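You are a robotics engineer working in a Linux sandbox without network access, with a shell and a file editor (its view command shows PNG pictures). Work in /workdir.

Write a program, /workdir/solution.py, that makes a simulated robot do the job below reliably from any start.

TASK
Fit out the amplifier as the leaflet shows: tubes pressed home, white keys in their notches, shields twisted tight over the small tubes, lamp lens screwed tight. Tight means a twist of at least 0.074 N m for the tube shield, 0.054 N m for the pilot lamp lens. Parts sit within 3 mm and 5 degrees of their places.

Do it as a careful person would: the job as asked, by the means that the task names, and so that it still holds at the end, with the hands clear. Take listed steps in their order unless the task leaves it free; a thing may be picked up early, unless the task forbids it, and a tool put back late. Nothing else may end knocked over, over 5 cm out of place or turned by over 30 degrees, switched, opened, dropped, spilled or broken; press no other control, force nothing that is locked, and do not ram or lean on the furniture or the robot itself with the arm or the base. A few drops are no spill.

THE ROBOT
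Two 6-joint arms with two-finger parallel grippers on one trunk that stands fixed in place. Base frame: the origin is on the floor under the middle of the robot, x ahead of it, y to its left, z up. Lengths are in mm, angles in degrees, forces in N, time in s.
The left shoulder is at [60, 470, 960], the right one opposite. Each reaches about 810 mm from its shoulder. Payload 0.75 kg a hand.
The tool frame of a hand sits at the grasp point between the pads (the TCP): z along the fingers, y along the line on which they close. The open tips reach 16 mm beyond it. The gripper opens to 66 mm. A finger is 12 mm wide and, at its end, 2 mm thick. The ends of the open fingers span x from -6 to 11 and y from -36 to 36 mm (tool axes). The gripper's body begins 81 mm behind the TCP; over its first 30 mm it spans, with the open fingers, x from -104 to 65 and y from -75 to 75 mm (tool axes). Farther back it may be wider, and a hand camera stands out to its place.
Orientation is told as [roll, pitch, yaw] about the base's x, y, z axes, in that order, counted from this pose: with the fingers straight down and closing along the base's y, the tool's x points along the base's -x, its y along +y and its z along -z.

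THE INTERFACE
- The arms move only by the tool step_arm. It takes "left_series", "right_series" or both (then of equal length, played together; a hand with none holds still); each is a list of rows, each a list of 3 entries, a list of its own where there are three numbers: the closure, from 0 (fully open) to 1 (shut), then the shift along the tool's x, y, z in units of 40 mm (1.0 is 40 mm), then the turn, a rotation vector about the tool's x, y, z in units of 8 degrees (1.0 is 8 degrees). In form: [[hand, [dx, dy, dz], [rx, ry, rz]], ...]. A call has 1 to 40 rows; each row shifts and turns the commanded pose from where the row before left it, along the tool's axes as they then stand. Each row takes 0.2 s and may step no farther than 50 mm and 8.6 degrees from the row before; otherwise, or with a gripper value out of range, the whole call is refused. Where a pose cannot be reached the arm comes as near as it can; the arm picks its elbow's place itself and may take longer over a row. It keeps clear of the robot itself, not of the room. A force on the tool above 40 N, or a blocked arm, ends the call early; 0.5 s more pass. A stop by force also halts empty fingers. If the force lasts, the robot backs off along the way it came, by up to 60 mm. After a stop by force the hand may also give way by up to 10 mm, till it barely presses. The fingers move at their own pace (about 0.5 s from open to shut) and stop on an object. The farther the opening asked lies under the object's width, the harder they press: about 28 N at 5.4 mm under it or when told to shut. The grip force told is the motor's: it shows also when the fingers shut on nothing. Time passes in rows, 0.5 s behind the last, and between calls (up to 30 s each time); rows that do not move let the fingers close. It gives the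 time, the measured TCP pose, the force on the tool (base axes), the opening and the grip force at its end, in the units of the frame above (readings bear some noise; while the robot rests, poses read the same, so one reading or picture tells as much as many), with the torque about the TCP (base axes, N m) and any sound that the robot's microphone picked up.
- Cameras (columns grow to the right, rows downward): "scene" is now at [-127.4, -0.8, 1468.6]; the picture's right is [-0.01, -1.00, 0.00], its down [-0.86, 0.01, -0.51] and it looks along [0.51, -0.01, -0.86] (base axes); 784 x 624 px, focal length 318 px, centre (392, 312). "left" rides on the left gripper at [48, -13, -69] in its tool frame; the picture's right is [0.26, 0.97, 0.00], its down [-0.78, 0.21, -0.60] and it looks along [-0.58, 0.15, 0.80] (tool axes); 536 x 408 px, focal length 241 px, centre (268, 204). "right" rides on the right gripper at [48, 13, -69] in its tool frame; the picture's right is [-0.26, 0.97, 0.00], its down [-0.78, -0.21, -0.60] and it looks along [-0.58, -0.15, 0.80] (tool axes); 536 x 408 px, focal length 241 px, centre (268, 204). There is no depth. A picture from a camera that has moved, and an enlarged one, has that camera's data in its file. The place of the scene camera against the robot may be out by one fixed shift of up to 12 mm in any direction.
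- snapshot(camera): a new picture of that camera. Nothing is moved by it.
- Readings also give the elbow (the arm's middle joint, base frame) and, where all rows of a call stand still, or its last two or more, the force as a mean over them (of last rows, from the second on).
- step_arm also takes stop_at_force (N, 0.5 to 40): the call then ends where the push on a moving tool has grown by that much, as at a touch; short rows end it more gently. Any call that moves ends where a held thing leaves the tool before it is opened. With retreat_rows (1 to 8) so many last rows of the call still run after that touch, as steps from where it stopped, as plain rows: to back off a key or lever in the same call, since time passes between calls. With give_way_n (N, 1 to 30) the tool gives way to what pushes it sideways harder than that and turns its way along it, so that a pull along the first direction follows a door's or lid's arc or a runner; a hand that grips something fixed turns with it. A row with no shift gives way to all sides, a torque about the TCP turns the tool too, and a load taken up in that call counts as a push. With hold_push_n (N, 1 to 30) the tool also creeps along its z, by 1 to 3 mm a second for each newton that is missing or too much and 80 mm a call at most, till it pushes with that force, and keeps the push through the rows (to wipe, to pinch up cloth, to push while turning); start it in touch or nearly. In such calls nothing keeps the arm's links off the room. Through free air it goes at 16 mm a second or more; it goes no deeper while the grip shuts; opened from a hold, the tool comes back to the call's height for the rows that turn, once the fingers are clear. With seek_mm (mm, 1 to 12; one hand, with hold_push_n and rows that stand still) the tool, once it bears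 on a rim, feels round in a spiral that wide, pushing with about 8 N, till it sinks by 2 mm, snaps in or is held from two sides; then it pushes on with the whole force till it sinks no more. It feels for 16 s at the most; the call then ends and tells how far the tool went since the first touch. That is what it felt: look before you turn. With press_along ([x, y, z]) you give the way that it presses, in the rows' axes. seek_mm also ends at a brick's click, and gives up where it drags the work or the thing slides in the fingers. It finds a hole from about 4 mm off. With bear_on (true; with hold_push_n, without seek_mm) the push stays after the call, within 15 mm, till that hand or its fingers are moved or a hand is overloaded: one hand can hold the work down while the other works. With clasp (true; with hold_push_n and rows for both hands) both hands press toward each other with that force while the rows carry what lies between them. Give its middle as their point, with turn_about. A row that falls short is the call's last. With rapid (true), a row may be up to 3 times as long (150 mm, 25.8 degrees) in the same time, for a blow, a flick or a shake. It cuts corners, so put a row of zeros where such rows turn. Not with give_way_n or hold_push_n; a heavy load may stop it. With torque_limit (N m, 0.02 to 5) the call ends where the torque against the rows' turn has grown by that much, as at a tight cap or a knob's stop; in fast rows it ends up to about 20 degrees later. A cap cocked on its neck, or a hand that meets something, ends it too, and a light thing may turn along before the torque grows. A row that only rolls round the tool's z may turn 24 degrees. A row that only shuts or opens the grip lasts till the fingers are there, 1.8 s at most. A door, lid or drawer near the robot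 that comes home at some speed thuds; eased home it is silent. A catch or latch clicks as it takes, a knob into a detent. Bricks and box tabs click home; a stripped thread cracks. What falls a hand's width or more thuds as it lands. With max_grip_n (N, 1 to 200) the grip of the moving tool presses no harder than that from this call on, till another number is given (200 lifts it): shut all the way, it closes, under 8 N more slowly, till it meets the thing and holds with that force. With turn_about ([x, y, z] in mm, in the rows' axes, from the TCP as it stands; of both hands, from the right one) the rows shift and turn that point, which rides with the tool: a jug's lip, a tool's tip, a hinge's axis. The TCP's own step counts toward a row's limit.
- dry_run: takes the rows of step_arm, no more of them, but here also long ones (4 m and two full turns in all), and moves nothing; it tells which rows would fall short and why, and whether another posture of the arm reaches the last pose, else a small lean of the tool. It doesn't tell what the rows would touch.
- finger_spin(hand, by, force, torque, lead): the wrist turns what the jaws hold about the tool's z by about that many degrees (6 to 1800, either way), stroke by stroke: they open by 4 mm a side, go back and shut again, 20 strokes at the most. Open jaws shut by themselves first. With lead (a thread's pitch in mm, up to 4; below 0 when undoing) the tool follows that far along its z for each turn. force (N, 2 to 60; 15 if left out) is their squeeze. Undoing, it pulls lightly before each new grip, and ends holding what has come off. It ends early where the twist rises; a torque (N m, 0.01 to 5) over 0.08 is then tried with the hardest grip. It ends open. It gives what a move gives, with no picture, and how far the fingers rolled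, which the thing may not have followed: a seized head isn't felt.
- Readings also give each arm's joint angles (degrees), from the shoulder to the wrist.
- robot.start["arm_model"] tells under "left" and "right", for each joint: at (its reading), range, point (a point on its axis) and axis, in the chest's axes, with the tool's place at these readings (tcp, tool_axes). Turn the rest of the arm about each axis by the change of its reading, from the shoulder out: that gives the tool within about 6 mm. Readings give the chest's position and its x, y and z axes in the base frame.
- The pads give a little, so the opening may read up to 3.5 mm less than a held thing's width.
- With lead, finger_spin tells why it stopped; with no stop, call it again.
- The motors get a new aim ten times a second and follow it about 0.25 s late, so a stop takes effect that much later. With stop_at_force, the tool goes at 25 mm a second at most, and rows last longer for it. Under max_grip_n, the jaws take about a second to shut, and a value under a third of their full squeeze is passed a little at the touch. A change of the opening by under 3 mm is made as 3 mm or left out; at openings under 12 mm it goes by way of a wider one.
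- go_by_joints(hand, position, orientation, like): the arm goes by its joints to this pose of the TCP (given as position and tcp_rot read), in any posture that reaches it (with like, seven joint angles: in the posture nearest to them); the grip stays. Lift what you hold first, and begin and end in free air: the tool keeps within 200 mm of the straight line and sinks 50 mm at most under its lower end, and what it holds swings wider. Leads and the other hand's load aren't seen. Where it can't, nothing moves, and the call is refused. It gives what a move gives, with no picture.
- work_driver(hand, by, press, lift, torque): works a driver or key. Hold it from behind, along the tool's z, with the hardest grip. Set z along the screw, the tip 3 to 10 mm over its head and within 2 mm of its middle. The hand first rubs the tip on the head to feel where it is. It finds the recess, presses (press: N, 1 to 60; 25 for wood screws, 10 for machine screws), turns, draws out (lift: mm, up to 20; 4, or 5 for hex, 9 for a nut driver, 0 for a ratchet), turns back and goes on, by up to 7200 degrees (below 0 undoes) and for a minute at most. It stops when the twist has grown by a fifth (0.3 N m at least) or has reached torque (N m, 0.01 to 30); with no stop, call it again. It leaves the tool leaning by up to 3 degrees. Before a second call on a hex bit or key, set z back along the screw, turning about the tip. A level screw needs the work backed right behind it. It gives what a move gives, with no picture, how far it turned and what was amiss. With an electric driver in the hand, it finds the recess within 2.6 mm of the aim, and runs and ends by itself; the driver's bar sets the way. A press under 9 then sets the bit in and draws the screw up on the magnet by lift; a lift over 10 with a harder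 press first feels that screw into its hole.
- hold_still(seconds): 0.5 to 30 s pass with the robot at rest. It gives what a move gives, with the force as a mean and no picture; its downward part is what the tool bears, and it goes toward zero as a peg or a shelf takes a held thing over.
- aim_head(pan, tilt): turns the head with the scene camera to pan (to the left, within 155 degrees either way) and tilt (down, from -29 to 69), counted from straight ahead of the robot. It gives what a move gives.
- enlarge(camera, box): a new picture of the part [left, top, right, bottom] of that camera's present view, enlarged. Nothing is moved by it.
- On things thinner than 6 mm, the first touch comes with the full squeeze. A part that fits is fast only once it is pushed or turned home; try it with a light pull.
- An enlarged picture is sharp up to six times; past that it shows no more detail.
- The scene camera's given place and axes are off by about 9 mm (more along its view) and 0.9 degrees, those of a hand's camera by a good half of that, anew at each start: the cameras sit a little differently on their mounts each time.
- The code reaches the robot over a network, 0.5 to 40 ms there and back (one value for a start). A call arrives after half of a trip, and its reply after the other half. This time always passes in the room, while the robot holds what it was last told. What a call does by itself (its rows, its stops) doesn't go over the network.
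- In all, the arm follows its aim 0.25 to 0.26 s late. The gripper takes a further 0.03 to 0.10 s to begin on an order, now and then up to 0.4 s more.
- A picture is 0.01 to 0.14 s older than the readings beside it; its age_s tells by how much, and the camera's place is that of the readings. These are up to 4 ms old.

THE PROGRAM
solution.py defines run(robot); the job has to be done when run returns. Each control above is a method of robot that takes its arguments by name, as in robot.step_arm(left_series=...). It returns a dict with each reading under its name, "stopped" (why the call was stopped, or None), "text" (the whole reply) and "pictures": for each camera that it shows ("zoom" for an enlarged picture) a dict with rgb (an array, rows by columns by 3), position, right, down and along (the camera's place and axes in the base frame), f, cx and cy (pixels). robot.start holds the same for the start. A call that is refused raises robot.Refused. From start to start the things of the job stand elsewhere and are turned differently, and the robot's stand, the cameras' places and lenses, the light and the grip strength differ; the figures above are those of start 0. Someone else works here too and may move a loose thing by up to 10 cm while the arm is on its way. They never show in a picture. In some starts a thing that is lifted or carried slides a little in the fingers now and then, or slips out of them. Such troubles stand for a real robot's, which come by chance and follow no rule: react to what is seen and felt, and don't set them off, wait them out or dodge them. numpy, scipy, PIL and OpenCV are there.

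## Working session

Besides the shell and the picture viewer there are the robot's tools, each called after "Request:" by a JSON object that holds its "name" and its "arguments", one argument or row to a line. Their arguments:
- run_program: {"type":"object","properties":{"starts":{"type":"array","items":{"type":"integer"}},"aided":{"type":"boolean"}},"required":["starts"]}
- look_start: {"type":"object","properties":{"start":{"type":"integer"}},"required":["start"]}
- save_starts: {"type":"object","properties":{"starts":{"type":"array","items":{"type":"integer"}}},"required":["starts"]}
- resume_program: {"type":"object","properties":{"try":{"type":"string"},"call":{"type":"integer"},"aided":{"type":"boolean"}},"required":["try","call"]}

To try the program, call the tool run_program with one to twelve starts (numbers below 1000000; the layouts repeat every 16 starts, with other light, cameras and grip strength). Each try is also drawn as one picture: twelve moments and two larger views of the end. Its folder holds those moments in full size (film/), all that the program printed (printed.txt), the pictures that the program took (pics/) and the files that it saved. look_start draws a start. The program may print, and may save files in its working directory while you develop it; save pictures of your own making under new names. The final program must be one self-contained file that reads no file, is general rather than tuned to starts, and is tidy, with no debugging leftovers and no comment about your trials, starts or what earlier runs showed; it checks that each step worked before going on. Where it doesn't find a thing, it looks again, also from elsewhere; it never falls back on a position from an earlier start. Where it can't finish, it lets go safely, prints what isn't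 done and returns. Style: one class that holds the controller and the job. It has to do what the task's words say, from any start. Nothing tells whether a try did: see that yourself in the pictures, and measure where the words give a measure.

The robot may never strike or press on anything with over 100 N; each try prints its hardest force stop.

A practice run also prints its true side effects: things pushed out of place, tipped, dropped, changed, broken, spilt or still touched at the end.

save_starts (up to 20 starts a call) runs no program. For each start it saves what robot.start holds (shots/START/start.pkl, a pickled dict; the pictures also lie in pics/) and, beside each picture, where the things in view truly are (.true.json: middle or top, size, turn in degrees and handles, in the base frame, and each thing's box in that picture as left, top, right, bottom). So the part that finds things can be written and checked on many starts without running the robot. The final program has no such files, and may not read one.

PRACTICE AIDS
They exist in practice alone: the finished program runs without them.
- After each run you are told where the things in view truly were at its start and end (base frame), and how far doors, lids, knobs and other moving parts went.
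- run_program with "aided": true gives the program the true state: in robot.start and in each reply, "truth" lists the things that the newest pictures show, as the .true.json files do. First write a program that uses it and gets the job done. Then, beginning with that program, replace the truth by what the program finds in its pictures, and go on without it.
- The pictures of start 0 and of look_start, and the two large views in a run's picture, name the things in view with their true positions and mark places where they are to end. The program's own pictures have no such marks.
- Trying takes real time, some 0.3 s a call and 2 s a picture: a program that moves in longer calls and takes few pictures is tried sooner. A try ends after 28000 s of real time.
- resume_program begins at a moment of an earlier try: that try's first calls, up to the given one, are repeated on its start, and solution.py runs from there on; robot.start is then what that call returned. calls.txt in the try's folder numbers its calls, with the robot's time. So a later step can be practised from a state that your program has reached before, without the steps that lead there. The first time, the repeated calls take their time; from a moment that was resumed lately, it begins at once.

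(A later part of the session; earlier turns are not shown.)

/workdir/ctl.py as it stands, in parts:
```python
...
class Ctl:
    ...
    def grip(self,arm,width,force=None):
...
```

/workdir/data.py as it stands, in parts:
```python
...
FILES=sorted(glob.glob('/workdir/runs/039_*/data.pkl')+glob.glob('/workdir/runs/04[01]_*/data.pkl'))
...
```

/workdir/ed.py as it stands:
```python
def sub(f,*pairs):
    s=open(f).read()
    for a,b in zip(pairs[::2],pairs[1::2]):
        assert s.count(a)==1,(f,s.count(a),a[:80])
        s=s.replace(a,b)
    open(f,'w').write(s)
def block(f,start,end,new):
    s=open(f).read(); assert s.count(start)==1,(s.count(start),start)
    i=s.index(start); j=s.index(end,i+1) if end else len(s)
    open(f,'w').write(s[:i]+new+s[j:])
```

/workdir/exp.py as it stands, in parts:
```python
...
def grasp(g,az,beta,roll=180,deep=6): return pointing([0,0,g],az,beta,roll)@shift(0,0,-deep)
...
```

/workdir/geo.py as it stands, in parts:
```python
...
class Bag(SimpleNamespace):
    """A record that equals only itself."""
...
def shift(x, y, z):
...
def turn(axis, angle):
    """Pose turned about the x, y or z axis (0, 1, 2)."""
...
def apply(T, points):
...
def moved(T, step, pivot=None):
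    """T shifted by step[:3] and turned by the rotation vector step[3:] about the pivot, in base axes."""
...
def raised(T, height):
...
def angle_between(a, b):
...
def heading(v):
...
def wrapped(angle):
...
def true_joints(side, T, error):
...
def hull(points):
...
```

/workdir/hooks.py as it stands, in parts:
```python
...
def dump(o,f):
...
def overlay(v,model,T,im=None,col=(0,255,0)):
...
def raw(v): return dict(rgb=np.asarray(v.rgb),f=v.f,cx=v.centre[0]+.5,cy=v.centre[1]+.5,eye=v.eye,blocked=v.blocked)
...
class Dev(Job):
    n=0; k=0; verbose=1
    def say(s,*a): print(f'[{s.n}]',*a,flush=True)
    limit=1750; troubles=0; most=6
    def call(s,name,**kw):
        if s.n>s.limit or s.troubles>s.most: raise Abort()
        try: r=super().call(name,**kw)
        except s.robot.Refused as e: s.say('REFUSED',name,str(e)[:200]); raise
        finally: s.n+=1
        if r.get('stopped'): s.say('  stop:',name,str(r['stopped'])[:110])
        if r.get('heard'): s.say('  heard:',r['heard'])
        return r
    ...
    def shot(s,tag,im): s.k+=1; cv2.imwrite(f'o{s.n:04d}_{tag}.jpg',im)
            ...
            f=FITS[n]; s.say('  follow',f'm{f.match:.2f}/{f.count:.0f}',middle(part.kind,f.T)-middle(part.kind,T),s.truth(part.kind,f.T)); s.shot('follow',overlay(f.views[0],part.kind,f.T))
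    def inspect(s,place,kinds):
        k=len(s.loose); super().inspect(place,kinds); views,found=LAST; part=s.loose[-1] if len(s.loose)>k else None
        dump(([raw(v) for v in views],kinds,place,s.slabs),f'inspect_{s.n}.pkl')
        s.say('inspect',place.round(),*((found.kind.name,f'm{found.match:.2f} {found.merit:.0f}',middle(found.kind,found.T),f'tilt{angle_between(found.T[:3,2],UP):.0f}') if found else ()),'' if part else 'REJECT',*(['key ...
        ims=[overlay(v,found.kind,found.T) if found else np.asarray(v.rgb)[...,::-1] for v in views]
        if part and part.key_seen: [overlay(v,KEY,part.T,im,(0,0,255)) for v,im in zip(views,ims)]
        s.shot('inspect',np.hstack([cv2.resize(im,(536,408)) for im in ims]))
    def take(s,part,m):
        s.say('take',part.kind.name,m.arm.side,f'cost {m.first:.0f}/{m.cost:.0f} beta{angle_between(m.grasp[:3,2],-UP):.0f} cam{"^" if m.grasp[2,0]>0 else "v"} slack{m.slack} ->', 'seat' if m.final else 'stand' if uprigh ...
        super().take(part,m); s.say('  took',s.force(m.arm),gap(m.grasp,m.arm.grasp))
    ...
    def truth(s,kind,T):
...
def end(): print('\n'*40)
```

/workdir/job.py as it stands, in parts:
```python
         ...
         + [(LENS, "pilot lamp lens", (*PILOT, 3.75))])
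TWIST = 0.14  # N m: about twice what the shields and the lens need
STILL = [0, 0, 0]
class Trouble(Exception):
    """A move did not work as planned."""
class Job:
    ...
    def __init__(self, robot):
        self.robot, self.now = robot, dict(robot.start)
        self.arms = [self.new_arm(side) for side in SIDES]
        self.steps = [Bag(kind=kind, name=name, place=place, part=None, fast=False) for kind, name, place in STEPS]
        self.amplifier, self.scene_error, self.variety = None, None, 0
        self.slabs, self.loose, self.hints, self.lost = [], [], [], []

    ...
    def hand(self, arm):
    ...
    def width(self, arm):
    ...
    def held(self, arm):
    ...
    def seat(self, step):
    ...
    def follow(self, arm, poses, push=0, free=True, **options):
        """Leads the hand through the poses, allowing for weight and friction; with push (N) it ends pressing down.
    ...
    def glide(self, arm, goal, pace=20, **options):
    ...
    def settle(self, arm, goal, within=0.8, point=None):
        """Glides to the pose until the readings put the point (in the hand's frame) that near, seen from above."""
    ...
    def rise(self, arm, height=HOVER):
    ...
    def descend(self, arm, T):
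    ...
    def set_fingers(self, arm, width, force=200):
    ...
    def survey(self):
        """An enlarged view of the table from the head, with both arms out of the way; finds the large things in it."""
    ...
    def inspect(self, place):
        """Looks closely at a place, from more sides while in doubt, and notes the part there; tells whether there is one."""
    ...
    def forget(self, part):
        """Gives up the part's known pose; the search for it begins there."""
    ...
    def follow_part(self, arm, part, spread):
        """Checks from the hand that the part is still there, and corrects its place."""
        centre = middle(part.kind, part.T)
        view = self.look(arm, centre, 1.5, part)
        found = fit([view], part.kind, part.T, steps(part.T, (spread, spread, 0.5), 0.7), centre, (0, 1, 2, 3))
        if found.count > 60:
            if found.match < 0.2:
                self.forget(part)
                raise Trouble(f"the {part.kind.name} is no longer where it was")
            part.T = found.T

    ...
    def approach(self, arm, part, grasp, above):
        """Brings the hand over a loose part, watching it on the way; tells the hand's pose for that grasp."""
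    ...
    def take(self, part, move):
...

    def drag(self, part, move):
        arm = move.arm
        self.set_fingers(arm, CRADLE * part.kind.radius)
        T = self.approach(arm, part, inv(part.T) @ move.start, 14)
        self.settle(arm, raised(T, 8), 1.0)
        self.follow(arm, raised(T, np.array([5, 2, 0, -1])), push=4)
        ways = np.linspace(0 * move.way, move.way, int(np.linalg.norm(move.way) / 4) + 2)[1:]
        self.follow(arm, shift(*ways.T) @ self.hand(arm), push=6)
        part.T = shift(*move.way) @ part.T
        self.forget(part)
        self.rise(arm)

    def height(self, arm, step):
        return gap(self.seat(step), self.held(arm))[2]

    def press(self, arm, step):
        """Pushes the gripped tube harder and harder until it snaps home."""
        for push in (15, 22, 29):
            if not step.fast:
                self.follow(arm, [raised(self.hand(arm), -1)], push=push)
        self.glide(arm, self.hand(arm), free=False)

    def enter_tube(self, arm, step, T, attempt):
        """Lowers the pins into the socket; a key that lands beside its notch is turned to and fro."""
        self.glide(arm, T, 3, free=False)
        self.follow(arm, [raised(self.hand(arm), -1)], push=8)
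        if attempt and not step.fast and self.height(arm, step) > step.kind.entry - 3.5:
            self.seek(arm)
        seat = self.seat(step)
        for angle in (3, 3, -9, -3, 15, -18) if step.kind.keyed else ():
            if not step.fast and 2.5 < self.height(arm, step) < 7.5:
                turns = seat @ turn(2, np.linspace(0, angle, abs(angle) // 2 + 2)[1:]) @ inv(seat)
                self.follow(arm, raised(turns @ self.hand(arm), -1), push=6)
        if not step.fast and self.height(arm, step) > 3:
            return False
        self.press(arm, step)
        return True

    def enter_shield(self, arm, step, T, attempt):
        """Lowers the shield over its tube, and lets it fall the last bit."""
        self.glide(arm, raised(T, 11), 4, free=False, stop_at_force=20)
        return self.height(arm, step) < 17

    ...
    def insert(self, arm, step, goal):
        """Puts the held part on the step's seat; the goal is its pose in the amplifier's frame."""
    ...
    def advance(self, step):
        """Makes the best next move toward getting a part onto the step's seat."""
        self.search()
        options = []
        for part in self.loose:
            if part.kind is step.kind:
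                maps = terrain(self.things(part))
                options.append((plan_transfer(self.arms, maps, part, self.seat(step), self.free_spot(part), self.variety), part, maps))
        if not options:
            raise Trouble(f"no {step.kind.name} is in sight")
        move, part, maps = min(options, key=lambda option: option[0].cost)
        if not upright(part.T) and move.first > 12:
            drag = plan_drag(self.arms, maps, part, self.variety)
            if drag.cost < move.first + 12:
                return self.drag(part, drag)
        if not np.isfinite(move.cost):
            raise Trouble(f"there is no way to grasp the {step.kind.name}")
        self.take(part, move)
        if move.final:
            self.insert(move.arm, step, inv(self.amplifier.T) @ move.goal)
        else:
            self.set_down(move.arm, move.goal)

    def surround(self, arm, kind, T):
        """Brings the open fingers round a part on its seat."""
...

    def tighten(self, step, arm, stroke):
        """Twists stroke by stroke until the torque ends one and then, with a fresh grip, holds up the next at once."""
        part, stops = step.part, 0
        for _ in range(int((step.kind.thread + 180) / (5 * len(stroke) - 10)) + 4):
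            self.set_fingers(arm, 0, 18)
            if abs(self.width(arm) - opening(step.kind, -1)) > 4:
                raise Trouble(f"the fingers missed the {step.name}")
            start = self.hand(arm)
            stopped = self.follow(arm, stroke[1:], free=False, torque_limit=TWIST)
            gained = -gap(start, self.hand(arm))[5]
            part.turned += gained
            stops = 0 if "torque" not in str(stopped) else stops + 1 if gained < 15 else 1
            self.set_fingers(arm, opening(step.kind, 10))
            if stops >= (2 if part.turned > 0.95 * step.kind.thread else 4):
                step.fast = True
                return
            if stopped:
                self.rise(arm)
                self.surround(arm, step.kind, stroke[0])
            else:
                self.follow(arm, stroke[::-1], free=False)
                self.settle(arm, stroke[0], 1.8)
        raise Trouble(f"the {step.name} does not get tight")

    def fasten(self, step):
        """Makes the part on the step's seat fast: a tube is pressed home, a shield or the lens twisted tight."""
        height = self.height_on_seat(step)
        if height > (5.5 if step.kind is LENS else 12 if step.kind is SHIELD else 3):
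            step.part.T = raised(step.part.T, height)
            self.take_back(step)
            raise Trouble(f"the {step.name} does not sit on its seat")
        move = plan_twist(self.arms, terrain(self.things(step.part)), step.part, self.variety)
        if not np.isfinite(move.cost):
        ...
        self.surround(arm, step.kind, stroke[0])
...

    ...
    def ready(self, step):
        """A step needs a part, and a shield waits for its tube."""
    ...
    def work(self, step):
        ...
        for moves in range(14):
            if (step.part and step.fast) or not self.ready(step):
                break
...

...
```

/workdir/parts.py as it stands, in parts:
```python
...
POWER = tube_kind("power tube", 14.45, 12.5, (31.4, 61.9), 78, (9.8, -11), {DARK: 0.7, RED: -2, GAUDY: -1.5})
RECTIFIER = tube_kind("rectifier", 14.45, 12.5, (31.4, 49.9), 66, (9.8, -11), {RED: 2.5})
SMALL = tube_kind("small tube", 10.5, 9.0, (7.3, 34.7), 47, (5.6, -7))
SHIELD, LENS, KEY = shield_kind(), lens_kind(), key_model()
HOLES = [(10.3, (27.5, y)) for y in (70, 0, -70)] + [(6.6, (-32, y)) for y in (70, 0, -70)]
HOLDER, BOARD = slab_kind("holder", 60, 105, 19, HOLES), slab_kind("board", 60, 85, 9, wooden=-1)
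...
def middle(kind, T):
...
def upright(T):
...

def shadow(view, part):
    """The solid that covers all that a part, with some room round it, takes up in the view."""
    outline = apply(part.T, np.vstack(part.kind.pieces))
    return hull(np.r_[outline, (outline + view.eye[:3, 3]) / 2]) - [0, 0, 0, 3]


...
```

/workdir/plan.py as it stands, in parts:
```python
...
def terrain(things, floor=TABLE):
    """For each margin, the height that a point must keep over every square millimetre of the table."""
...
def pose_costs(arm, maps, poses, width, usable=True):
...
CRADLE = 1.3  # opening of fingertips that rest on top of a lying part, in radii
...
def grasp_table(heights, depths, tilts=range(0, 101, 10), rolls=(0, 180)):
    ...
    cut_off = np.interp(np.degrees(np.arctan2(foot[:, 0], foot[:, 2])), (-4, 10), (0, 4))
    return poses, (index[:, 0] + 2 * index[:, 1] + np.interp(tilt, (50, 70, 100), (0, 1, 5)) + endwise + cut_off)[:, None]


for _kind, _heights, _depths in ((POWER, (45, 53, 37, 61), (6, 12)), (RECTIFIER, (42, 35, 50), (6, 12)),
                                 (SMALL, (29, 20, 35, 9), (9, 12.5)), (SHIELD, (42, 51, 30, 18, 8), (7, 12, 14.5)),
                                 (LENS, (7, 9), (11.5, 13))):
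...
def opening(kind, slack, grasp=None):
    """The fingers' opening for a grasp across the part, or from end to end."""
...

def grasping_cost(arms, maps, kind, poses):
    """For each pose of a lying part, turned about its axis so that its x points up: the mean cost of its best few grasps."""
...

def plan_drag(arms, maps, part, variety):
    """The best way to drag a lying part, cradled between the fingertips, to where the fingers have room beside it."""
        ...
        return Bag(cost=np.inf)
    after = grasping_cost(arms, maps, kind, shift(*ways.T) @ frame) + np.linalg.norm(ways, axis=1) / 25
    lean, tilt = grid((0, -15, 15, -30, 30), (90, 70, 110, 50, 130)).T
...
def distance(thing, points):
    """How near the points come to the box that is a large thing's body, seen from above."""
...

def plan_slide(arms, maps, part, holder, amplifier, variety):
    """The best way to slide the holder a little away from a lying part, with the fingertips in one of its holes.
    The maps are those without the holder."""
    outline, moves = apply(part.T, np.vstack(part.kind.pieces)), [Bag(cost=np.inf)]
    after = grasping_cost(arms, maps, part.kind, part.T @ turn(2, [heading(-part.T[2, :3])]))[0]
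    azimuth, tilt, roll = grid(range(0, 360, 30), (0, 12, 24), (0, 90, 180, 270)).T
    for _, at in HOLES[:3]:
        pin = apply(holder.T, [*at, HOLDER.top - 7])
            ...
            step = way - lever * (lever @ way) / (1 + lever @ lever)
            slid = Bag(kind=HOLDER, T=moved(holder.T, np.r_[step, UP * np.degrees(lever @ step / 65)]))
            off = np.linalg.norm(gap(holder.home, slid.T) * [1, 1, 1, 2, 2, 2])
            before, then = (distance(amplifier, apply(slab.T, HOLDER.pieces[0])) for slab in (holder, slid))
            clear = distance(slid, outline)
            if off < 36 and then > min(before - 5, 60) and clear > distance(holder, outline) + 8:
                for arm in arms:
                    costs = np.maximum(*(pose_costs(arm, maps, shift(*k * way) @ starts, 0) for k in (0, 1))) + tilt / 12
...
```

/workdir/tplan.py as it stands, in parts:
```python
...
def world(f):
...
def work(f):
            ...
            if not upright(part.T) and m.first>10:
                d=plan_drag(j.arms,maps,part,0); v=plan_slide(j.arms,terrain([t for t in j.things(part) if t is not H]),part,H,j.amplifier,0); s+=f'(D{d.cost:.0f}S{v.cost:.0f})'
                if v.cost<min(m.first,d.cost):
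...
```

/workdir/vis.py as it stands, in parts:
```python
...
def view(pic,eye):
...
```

```bash
cd /workdir; cat > tmp/t.py <<'E'
from tplan import *
for L,kind,sel in ((7,RECTIFIER,0),(6,SMALL,1),(15,RECTIFIER,0),(1,RECTIFIER,0),(6,RECTIFIER,0)):
    j=world([f for f in FILES if int(f[-11:-9])%16==L][0])
    part=max([p for p in j.loose if p.kind is kind],key=lambda p:p.T[0,3])
    print(L,kind.name,middle(kind,part.T),part.T[:3,2].round(2),'amp',j.amplifier.T[:3,3],'dist holder',distance(j.slabs[0],apply(part.T,np.vstack(kind.pieces))),'amp',distance(j.amplifier,apply(part.T,np.vstack(kind.pieces))))
    under=heading(-part.T[2,:3]); G=turn(2,under)@kind.grasps; above=np.abs(wrapped(AZIMUTHS))<=40
    for name,things in (('none',[]),('amp',[j.amplifier]),('amp+holder',[j.amplifier,j.slabs[0]])):
        maps=terrain(things)
        for arm in j.arms[:1]:
            for slack in (14,5):
                c=pose_costs(arm,maps,part.T@G,opening(kind,slack),above)+kind.grasp_costs
                i,a=np.unravel_index(np.argmin(c),c.shape)
                print('  ',name,arm.side,slack,'n',np.isfinite(c).sum(),'n0',np.isfinite(c[:,0]).sum(),'min',c.min().round(1),'az',AZIMUTHS[a],'dir',(part.T@G[i,a])[:3,2].round(2),true_joints(arm.side,part.T@G[i,a],arm.error).round())
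E
./py tmp/t.py
```

```text
7 rectifier [647.  171.8 754.5] [-0.  -1.  -0.1] amp [585.1 -64.2 795. ] dist holder 4.707111280512322 amp 38.22881824408009
   none left 14 n 0 n0 0 min inf az 0 dir [0.  1.  0.1] [ 42.  95.  11. -81. 129. -72.]
   none left 5 n 4 n0 0 min 28.6 az 30 dir [ 0.5  0.  -0.9] [ 33.  62.  50. -25.  46. 133.]
   amp left 14 n 0 n0 0 min inf az 0 dir [0.  1.  0.1] [ 42.  95.  11. -81. 129. -72.]
   amp left 5 n 3 n0 0 min 28.6 az 30 dir [ 0.5  0.  -0.9] [ 33.  62.  50. -25.  46. 133.]
   amp+holder left 14 n 0 n0 0 min inf az 0 dir [0.  1.  0.1] [ 42.  95.  11. -81. 129. -72.]
   amp+holder left 5 n 0 n0 0 min inf az 0 dir [0.  1.  0.1] [ 42.  95.  11. -81. 129. -72.]
6 small tube [625.8 146.8 748. ] [ 0.3  0.9 -0. ] amp [572.5 -64.4 795. ] dist holder 8.91897872758453 amp 23.555645241699153
   none left 14 n 0 n0 0 min inf az 0 dir [-0.3 -0.9  0. ] [11. 97. 11. 87. 99. 71.]
   none left 5 n 0 n0 0 min inf az 0 dir [-0.3 -0.9  0. ] [11. 97. 11. 87. 99. 71.]
   amp left 14 n 0 n0 0 min inf az 0 dir [-0.3 -0.9  0. ] [11. 97. 11. 87. 99. 71.]
   amp left 5 n 0 n0 0 min inf az 0 dir [-0.3 -0.9  0. ] [11. 97. 11. 87. 99. 71.]
   amp+holder left 14 n 0 n0 0 min inf az 0 dir [-0.3 -0.9  0. ] [11. 97. 11. 87. 99. 71.]
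   amp+holder left 5 n 0 n0 0 min inf az 0 dir [-0.3 -0.9  0. ] [11. 97. 11. 87. 99. 71.]
15 rectifier [621.7 241.1 754.6] [-0.3 -0.9 -0.1] amp [562.6  36.6 795. ] dist holder 7.4974068701113765 amp 6.805371027238493
   none left 14 n 38 n0 0 min 7.3 az 20 dir [ 0.3 -0.1 -0.9] [ 26.  52.  66.  -8.  42. -78.]
   none left 5 n 57 n0 0 min 5.5 az 20 dir [ 0.4  0.1 -0.9] [ 29.  55.  63. -22.  47. -64.]
   amp left 14 n 6 n0 0 min 9.5 az 20 dir [ 0.3 -0.2 -0.9] [ 21.  52.  68.  10.  41. -95.]
   amp left 5 n 9 n0 0 min 7.5 az 20 dir [ 0.3 -0.2 -0.9] [ 22.  52.  67.   9.  41. -94.]
   amp+holder left 14 n 2 n0 0 min 26.4 az 20 dir [ 0.3 -0.2 -0.9] [ 23.  52.  67.   9.  41. -93.]
   amp+holder left 5 n 2 n0 0 min 18.4 az 20 dir [ 0.3 -0.2 -0.9] [ 23.  52.  67.   9.  41. -93.]
1 rectifier [446.2 117.1 755.5] [ 1.   0.1 -0.1] amp [523.3 -70.8 795. ] dist holder 0.4808860248610074 amp 10.686381637463452
   none left 14 n 109 n0 36 min 3.9 az 0 dir [-0.1 -0.  -1. ] [40. 53. 63.  3. 66. 44.]
   none left 5 n 133 n0 36 min 3.9 az 0 dir [-0.1 -0.  -1. ] [40. 53. 63.  3. 66. 44.]
   amp left 14 n 20 n0 0 min 8.3 az 340 dir [-0.2 -0.3 -0.9] [32. 51. 71. 28. 61. 21.]
   amp left 5 n 39 n0 0 min 5.8 az 340 dir [-0.2 -0.3 -0.9] [32. 51. 71. 28. 61. 21.]
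   amp+holder left 14 n 0 n0 0 min inf az 0 dir [-1.  -0.1  0.1] [ 29.  96.  11.  71. 144.  64.]
   amp+holder left 5 n 0 n0 0 min inf az 0 dir [-1.  -0.1  0.1] [ 29.  96.  11.  71. 144.  64.]
6 rectifier [555.4 118.5 753. ] [-1.  -0.1 -0. ] amp [572.5 -64.4 795. ] dist holder 1.5703711761511272 amp 4.433325418013226
   none left 14 n 112 n0 56 min 2.0 az 0 dir [ 0.7  0.1 -0.7] [ 48.  52.  77. -58.  41. -81.]
   none left 5 n 130 n0 56 min 2.0 az 0 dir [ 0.7  0.1 -0.7] [ 48.  52.  77. -58.  41. -81.]
   amp left 14 n 0 n0 0 min inf az 0 dir [1.  0.1 0. ] [  54.   73.   72. -114.   77.  -31.]
   amp left 5 n 0 n0 0 min inf az 0 dir [1.  0.1 0. ] [  54.   73.   72. -114.   77.  -31.]
   amp+holder left 14 n 0 n0 0 min inf az 0 dir [1.  0.1 0. ] [  54.   73.   72. -114.   77.  -31.]
   amp+holder left 5 n 0 n0 0 min inf az 0 dir [1.  0.1 0. ] [  54.   73.   72. -114.   77.  -31.]
```

```bash
cd /workdir; python3 - <<'E'
from ed import *
sub('plan.py',"((POWER, (45, 53, 37, 61), (6, 12)), (RECTIFIER, (42, 35, 50), (6, 12)),","((POWER, (45, 53, 37, 61), (6, 12, 15)), (RECTIFIER, (42, 35, 50), (6, 12, 15)),",
"(SMALL, (29, 20, 35, 9), (9, 12.5))","(SMALL, (29, 20, 35, 9), (9, 12.5, 15))","(7, 12, 14.5)","(7, 12, 15)",
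"index[:, 0] + 2 * index[:, 1] +","index[:, 0] + index[:, 1] * (index[:, 1] + 1) +")
block('plan.py','def grasping_cost(','def plan_drag(','''def grasping_cost(arms, maps, kind, poses, skews=(-30, -20, -10, 0, 10, 20, 30)):
    """For each pose of a lying part, turned about its axis so that its x points down: the mean cost of its best few grasps."""
    grasps, extra = kind.grasps[:, np.array(skews) // 10], kind.grasp_costs + np.abs(skews) / 10
    costs = [pose_costs(arm, maps, poses[:, None, None] @ grasps, opening(kind, 12)) + extra for arm in arms]
    return np.sort(np.hstack(costs).reshape(len(poses), -1), 1)[:, :3].mean(1)


''')
sub('plan.py',"after = grasping_cost(arms, maps, kind, shift(*ways.T) @ frame) +","after = grasping_cost(arms, maps, kind, shift(*ways.T) @ frame, [0]) +",
"""            before, then = (distance(amplifier, apply(slab.T, HOLDER.pieces[0])) for slab in (holder, slid))
            clear = distance(slid, outline)
            if off < 36 and then > min(before - 5, 60) and clear > distance(holder, outline) + 8:
""","""            squeezing = any(distance(slid, outline(other)) == 0 and distance(amplifier, outline(other)) < 30 for other in lying_parts)
            clear = distance(slid, outline(part))
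            if off < 36 and distance(amplifier, outline(slid)) > 12 and not squeezing and clear > distance(holder, outline(part)) + 8:
""","def plan_slide(arms, maps, part, holder, amplifier, variety):","def plan_slide(arms, maps, part, holder, amplifier, lying_parts, variety):",
"""    outline, moves = apply(part.T, np.vstack(part.kind.pieces)), [Bag(cost=np.inf)]
""","""    moves = [Bag(cost=np.inf)]
""","    for _, at in HOLES[:3]:","    for _, at in HOLES[:3] * (distance(holder, outline(part)) < 15):")
sub('plan.py',"* (distance(holder, outline(part)) < 15):","if distance(holder, outline(part)) < 15 else ():")
sub('parts.py','''def shadow(view, part):''','''def outline(thing):
    return apply(thing.T, np.vstack(thing.kind.pieces))


def shadow(view, part):''','''    outline = apply(part.T, np.vstack(part.kind.pieces))
    return hull(np.r_[outline, (outline + view.eye[:3, 3]) / 2]) - [0, 0, 0, 3]''','''    return hull(np.r_[outline(part), (outline(part) + view.eye[:3, 3]) / 2]) - [0, 0, 0, 3]''')
sub('tplan.py',"part,H,j.amplifier,0)","part,H,j.amplifier,[p for p in j.loose if not upright(p.T)],0)")
E
time ./py tplan.py
```

```text
 0: po3/5 po0^0/0 re3^0/0 sm2/2 sm(D23S11)SLIDE[19,11]/122/2 sm2/5 sh1/3 sh4/6 sh(D32Sinf)12_2/5 le10/22
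 1: po3/5 po8^0/0 re(D27S18)SLIDE[11,19]/inf(D24Sinf)16w9^0/0 sm0/0 sm(D23S9)SLIDE[-11,-19]/123/3 sm(D26S10)SLIDE[-22,0]/364/5 sh0/2 sh2/4 sh(D28Sinf)23/25 le2/3
 2: po1/1 po1/3 re3/12 sm0/0 sm(D23Sinf)11w9/11 sm(D37S14)E12_2/2 sh0/4 sh2/4 sh4/5 le5/6
 3: po1/2 po0/1 re8/16 sm0/0 sm(D29S20)E18_2/2 sm(D26S10)SLIDE[22,0]/354/4 sh2^0/2 sh4/9 sh(D35Sinf)16_1/3 le2/3
 5: po0/1 po0/0 re0/3 sm0/0 sm2/2 sm2/2 sh2^0/2 sh6_2/3 sh(D34Sinf)33w5_1/3 le5/7
 6: po3/6 po0^0/0 re(D28Sinf)DRAG[-105,0]/inf2^0/1 sm(D24S13)SLIDE[11,19]/169/9 sm(D23S13)13w9/15 sm(DinfS65)SLIDE[-22,0]/66(DinfSinf)36w5/40 sh2/4 sh2/4 sh8/11 le2/2
 7: po4/7 po0^0/0 re(DinfS29)SLIDE[-22,0]/inf(DinfSinf)24w5_1^0/2 sm0/0 sm4/4 sm(D34S11)SLIDE[19,-11]/144/8 sh2/5 sh6/7 sh(D33Sinf)22/25 le2/2
 4: po1/2 po0/1 re3/7 sm10/10 sm(D25S9)SLIDE[19,11]/122/2 sm7/7 sh0^0/2 sh6/11 sh7/10 le2/2
 8: po0^4/16 po0^0/3 re0^0/3 sm0/0 sm0/3 sm(D25S15)13w9^0/0 sh4/10 sh4/6 sh1/3 le5/6
 9: po1/1 po1/2 re2/9 sm0/0 sm2/2 sm(D23S9)SLIDE[19,-11]/222/2 sh2/5 sh3/4 sh10/13 le2/2
10: po0/1 po7w9^0/0 re2/10 sm0/0 sm4/4 sm(D32S12)SLIDE[-0,-22]/145/5 sh1/4 sh(D27Sinf)11/14 sh(D24Sinf)12/14 le2/3
11: po3/3 po2/10 re(D26S8)SLIDE[-22,0]/inf3^0/0 sm0/0 sm0/0 sm6/7 sh7/9 sh8/10 sh5/7 le4/5
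12: po1/1 po(D22S10)SLIDE[-11,-19]/177w9^0/0 re2/8 sm0/0 sm0/0 sm0/0 sh3/6 sh4/5 sh2/4 le4/5
13: po7^0/0 po(D24S14)SLIDE[-22,0]/inf(D23Sinf)11w9^0/0 re2/6 sm2/2 sm(D26S13)SLIDE[19,11]/294/4 sm6/7 sh0/4 sh1/2 sh3/4 le2/2
14: po1/3 po(D20S11)SLIDE[11,-19]/166w9^0/0 re0^0/0 sm0/0 sm0/0 sm7/8 sh1/2 sh1/2 sh4/6 le2/3
15: po1/1 po0^0/1 re(DinfS17)SLIDE[-22,0]/23(D36Sinf)11_1^2/5 sm4/4 sm10/10 sm(D27Sinf)22w5/22 sh2^0/1 sh2/5 sh4/7 le4/5
real	2m36.634s
user	4m52.635s
sys	0m8.595s
```

```bash
cd /workdir; python3 - <<'E'
from ed import *
sub('plan.py','''def plan_slide(arms, maps, part, holder, amplifier, lying_parts, variety):
    """The best way to slide the holder a little away from a lying part, with the fingertips in one of its holes.

    The maps are those without the holder."""
    moves = [Bag(cost=np.inf)]
''','''def plan_slide(arms, things, part, slid_so_far, variety):
    """The best way to slide the holder a little away from a lying part, with the fingertips in one of its holes."""
    holder, amplifier = (next(thing for thing in things if thing.kind is kind) for kind in (HOLDER, AMPLIFIER))
    moves, maps = [Bag(cost=np.inf)], terrain([thing for thing in things if thing is not holder])
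    cornered = [thing for thing in things if not upright(thing.T) and distance(amplifier, outline(thing)) < 30]
''','''            slid = Bag(kind=HOLDER, T=moved(holder.T, np.r_[step, UP * np.degrees(lever @ step / 65)]))
            off = np.linalg.norm(gap(holder.home, slid.T) * [1, 1, 1, 2, 2, 2])
            squeezing = any(distance(slid, outline(other)) == 0 and distance(amplifier, outline(other)) < 30 for other in lying_parts)
            clear = distance(slid, outline(part))
''','''            step = np.r_[step, UP * np.degrees(lever @ step / 65)]
            slid, off = Bag(kind=HOLDER, T=moved(holder.T, step)), np.linalg.norm((slid_so_far + step) * [1, 1, 1, 2, 2, 2])
            clear, squeezing = distance(slid, outline(part)), any(distance(slid, outline(other)) == 0 for other in cornered)
''')
sub('tplan.py',"v=plan_slide(j.arms,terrain([t for t in j.things(part) if t is not H]),part,H,j.amplifier,[p for p in j.loose if not upright(p.T)],0)","v=plan_slide(j.arms,j.things(part),part,gap(H.home,H.T),0)")
sub('job.py',"TWIST = 0.14  # N m: about twice what the shields and the lens need","TWIST = 0.11  # N m: safely above what the shields and the lens need",
"self.amplifier, self.scene_error, self.variety = None, None, 0","self.amplifier, self.scene_error, self.variety, self.holder_slid = None, None, 0, np.zeros(6)",
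"""            if found.match < 0.2:
                self.forget(part)
                raise Trouble(f"the {part.kind.name} is no longer where it was")""","""            if found.match < 0.2:
                if part in self.loose:
                    self.forget(part)
                raise Trouble(f"the {part.kind.name} is no longer where it was")""")
block('job.py','    def drag(self, part, move):','    def height(self','''    def drag(self, part, move):
        arm = move.arm
        self.set_fingers(arm, CRADLE * part.kind.radius)
        T = self.approach(arm, part, inv(part.T) @ move.start, 14)
        self.settle(arm, raised(T, 8), 1.0)
        self.follow(arm, raised(T, np.array([5, 2, 0, -1])), push=6)
        ways = np.linspace(0 * move.way, move.way, int(np.linalg.norm(move.way) / 4) + 2)[1:]
        self.follow(arm, shift(*ways.T) @ raised(T, -1), push=9)
        part.T = shift(*move.way) @ part.T
        self.forget(part)
        self.rise(arm)

    def slide(self, move):
        """Slides the holder, with the shut fingertips in one of its holes."""
        arm, holder = move.arm, self.slabs[0]
        self.set_fingers(arm, 0)
        T = self.approach(arm, holder, inv(holder.T) @ move.start, 24)
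        self.descend(arm, T)
        for part in [part for part in self.loose if distance(holder, outline(part)) < 25]:
            self.forget(part)
        self.glide(arm, shift(*move.way) @ T, 3, free=False)
        self.rise(arm)
        self.survey()
        self.holder_slid += gap(holder.T, self.slabs[0].T)

''')
block('job.py','        seat = self.seat(step)\n        for angle','    def enter_shield','''        seat, angles = self.seat(step), (0, 4, -4, 8, -8, 13, -13)
        for first, last in zip(angles, angles[1:]) if step.kind.keyed else ():
            if not step.fast and 2.2 < self.height(arm, step) < 7.5:
                turns = seat @ turn(2, np.linspace(first, last, abs(last - first) // 2 + 1)[1:]) @ inv(seat)
                self.follow(arm, raised(turns @ T, self.height(arm, step) - 1), push=6)
        if not step.fast and (self.height(arm, step) > 2.2 or angle_between(self.held(arm)[:3, 2], UP) > 3):
            return False
        self.press(arm, step)
        return True

''')
block('job.py','''        if not upright(part.T) and move.first > 12:''','''        self.take(part, move)''','''        awkward = move.first if np.isfinite(move.cost) else np.inf
        if not upright(part.T) and awkward > 10:
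            slide = plan_slide(self.arms, self.things(part), part, self.holder_slid, self.variety)
            drag = plan_drag(self.arms, maps, part, self.variety)
            if min(slide.cost, drag.cost) < awkward:
                return self.slide(slide) if slide.cost < drag.cost else self.drag(part, drag)
        if not np.isfinite(move.cost):
            self.forget(part)
            raise Trouble(f"there is no way to grasp the {step.kind.name}")
''')
block('job.py','    def tighten(self','    def fasten(self','''    def tighten(self, step, arm, stroke):
        """Twists stroke by stroke until the torque limit has ended several in a row, each with a fresh grip."""
        part, stops = step.part, 0
        for _ in range(int((step.kind.thread + 180) / (5 * len(stroke) - 10)) + 5):
            self.set_fingers(arm, 0, 28)
            if abs(self.width(arm) - opening(step.kind, -1)) > 4:
                raise Trouble(f"the fingers missed the {step.name}")
            start = self.hand(arm)
            stopped = self.follow(arm, stroke[1:], free=False, torque_limit=TWIST)
            part.turned -= gap(start, self.hand(arm))[5]
            stops = stops + 1 if "torque" in str(stopped) else 0
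            self.set_fingers(arm, opening(step.kind, 10))
            if stops >= (2 if part.turned > 0.95 * step.kind.thread else 4):
                step.fast = True
                return
            if stopped:
                self.rise(arm)
                self.surround(arm, step.kind, stroke[0])
            else:
                self.follow(arm, stroke[::-1], free=False)
                self.settle(arm, stroke[0], 1.8)
        raise Trouble(f"the {step.name} does not get tight")

''')
sub('job.py',"if (step.part and step.fast) or not self.ready(step):","if (step.part and step.fast) or not self.ready(step) or setbacks > 5:")
block('hooks.py','    def inspect(s,','    def take(s,','''    def inspect(s,place):
        LAST[:]=[],None; ok=super().inspect(place); views,found=LAST; part=s.loose[-1] if ok else None
        if not views: s.say('inspect',place.round(),'no views'); return ok
        dump(([dict(raw(v),rgb=cv2.imencode('.png',np.asarray(v.rgb))[1]) for v in views],place,s.slabs),f'inspect_{s.n}.pkl')
        s.say('inspect',place.round(),len(views),*((found.kind.name,f'm{found.merit:.0f} l{found.lead:.0f}',middle(found.kind,found.T).round(),f'tilt{angle_between(found.T[:3,2],UP):.0f}') if found else ()),'' if part else 'REJECT',*(['key',round(heading(-part.T[:3,0])),part.key_seen] if part and part.kind.keyed and upright(part.T) else []),s.truth(part.kind,part.T) if part else '')
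        ims=[overlay(v,found.kind,found.T) if found else np.asarray(v.rgb)[...,::-1] for v in views]
        if part and part.key_seen: [overlay(v,KEY,part.T,im,(0,0,255)) for v,im in zip(views,ims)]
        s.shot('inspect',np.hstack([cv2.resize(im,(536,408)) for im in ims])); LAST[:]=[],None
        return ok
    def slide(s,m):
        b=s.holder_slid.copy(); s.say('slide',m.arm.side,f'cost {m.cost:.0f}',m.way); super().slide(m); s.say('slid',s.holder_slid-b)
''')
sub('hooks.py',"""beta{angle_between(m.grasp[:3,2],-UP):.0f} cam""","""{"END " if abs(m.grasp[2,1])>.7 else ""}depth{abs((inv(m.grasp)@[0,0,m.grasp[2,3],1])[2]):.0f} beta{angle_between(m.grasp[:3,2],-UP):.0f} cam""","most=6","most=8","limit=1750","limit=2200")
E
cat > solution.py <<'E'
import sys; sys.path.insert(0,'/workdir')
from hooks import *
def run(robot):
    j=Dev(robot)
    try: j.run()
    finally:
        j.say('END t',j.now['t'],'cpu',time.process_time()); end()
E
cp solution.py stub.py; ./py tplan.py 12; ./py -c "import solution"
```

```text
12: po1/1 po(D22S10)SLIDE[-11,-19]/177w9^0/0 re2/8 sm0/0 sm0/0 sm0/0 sh3/6 sh4/5 sh2/4 le4/5
```

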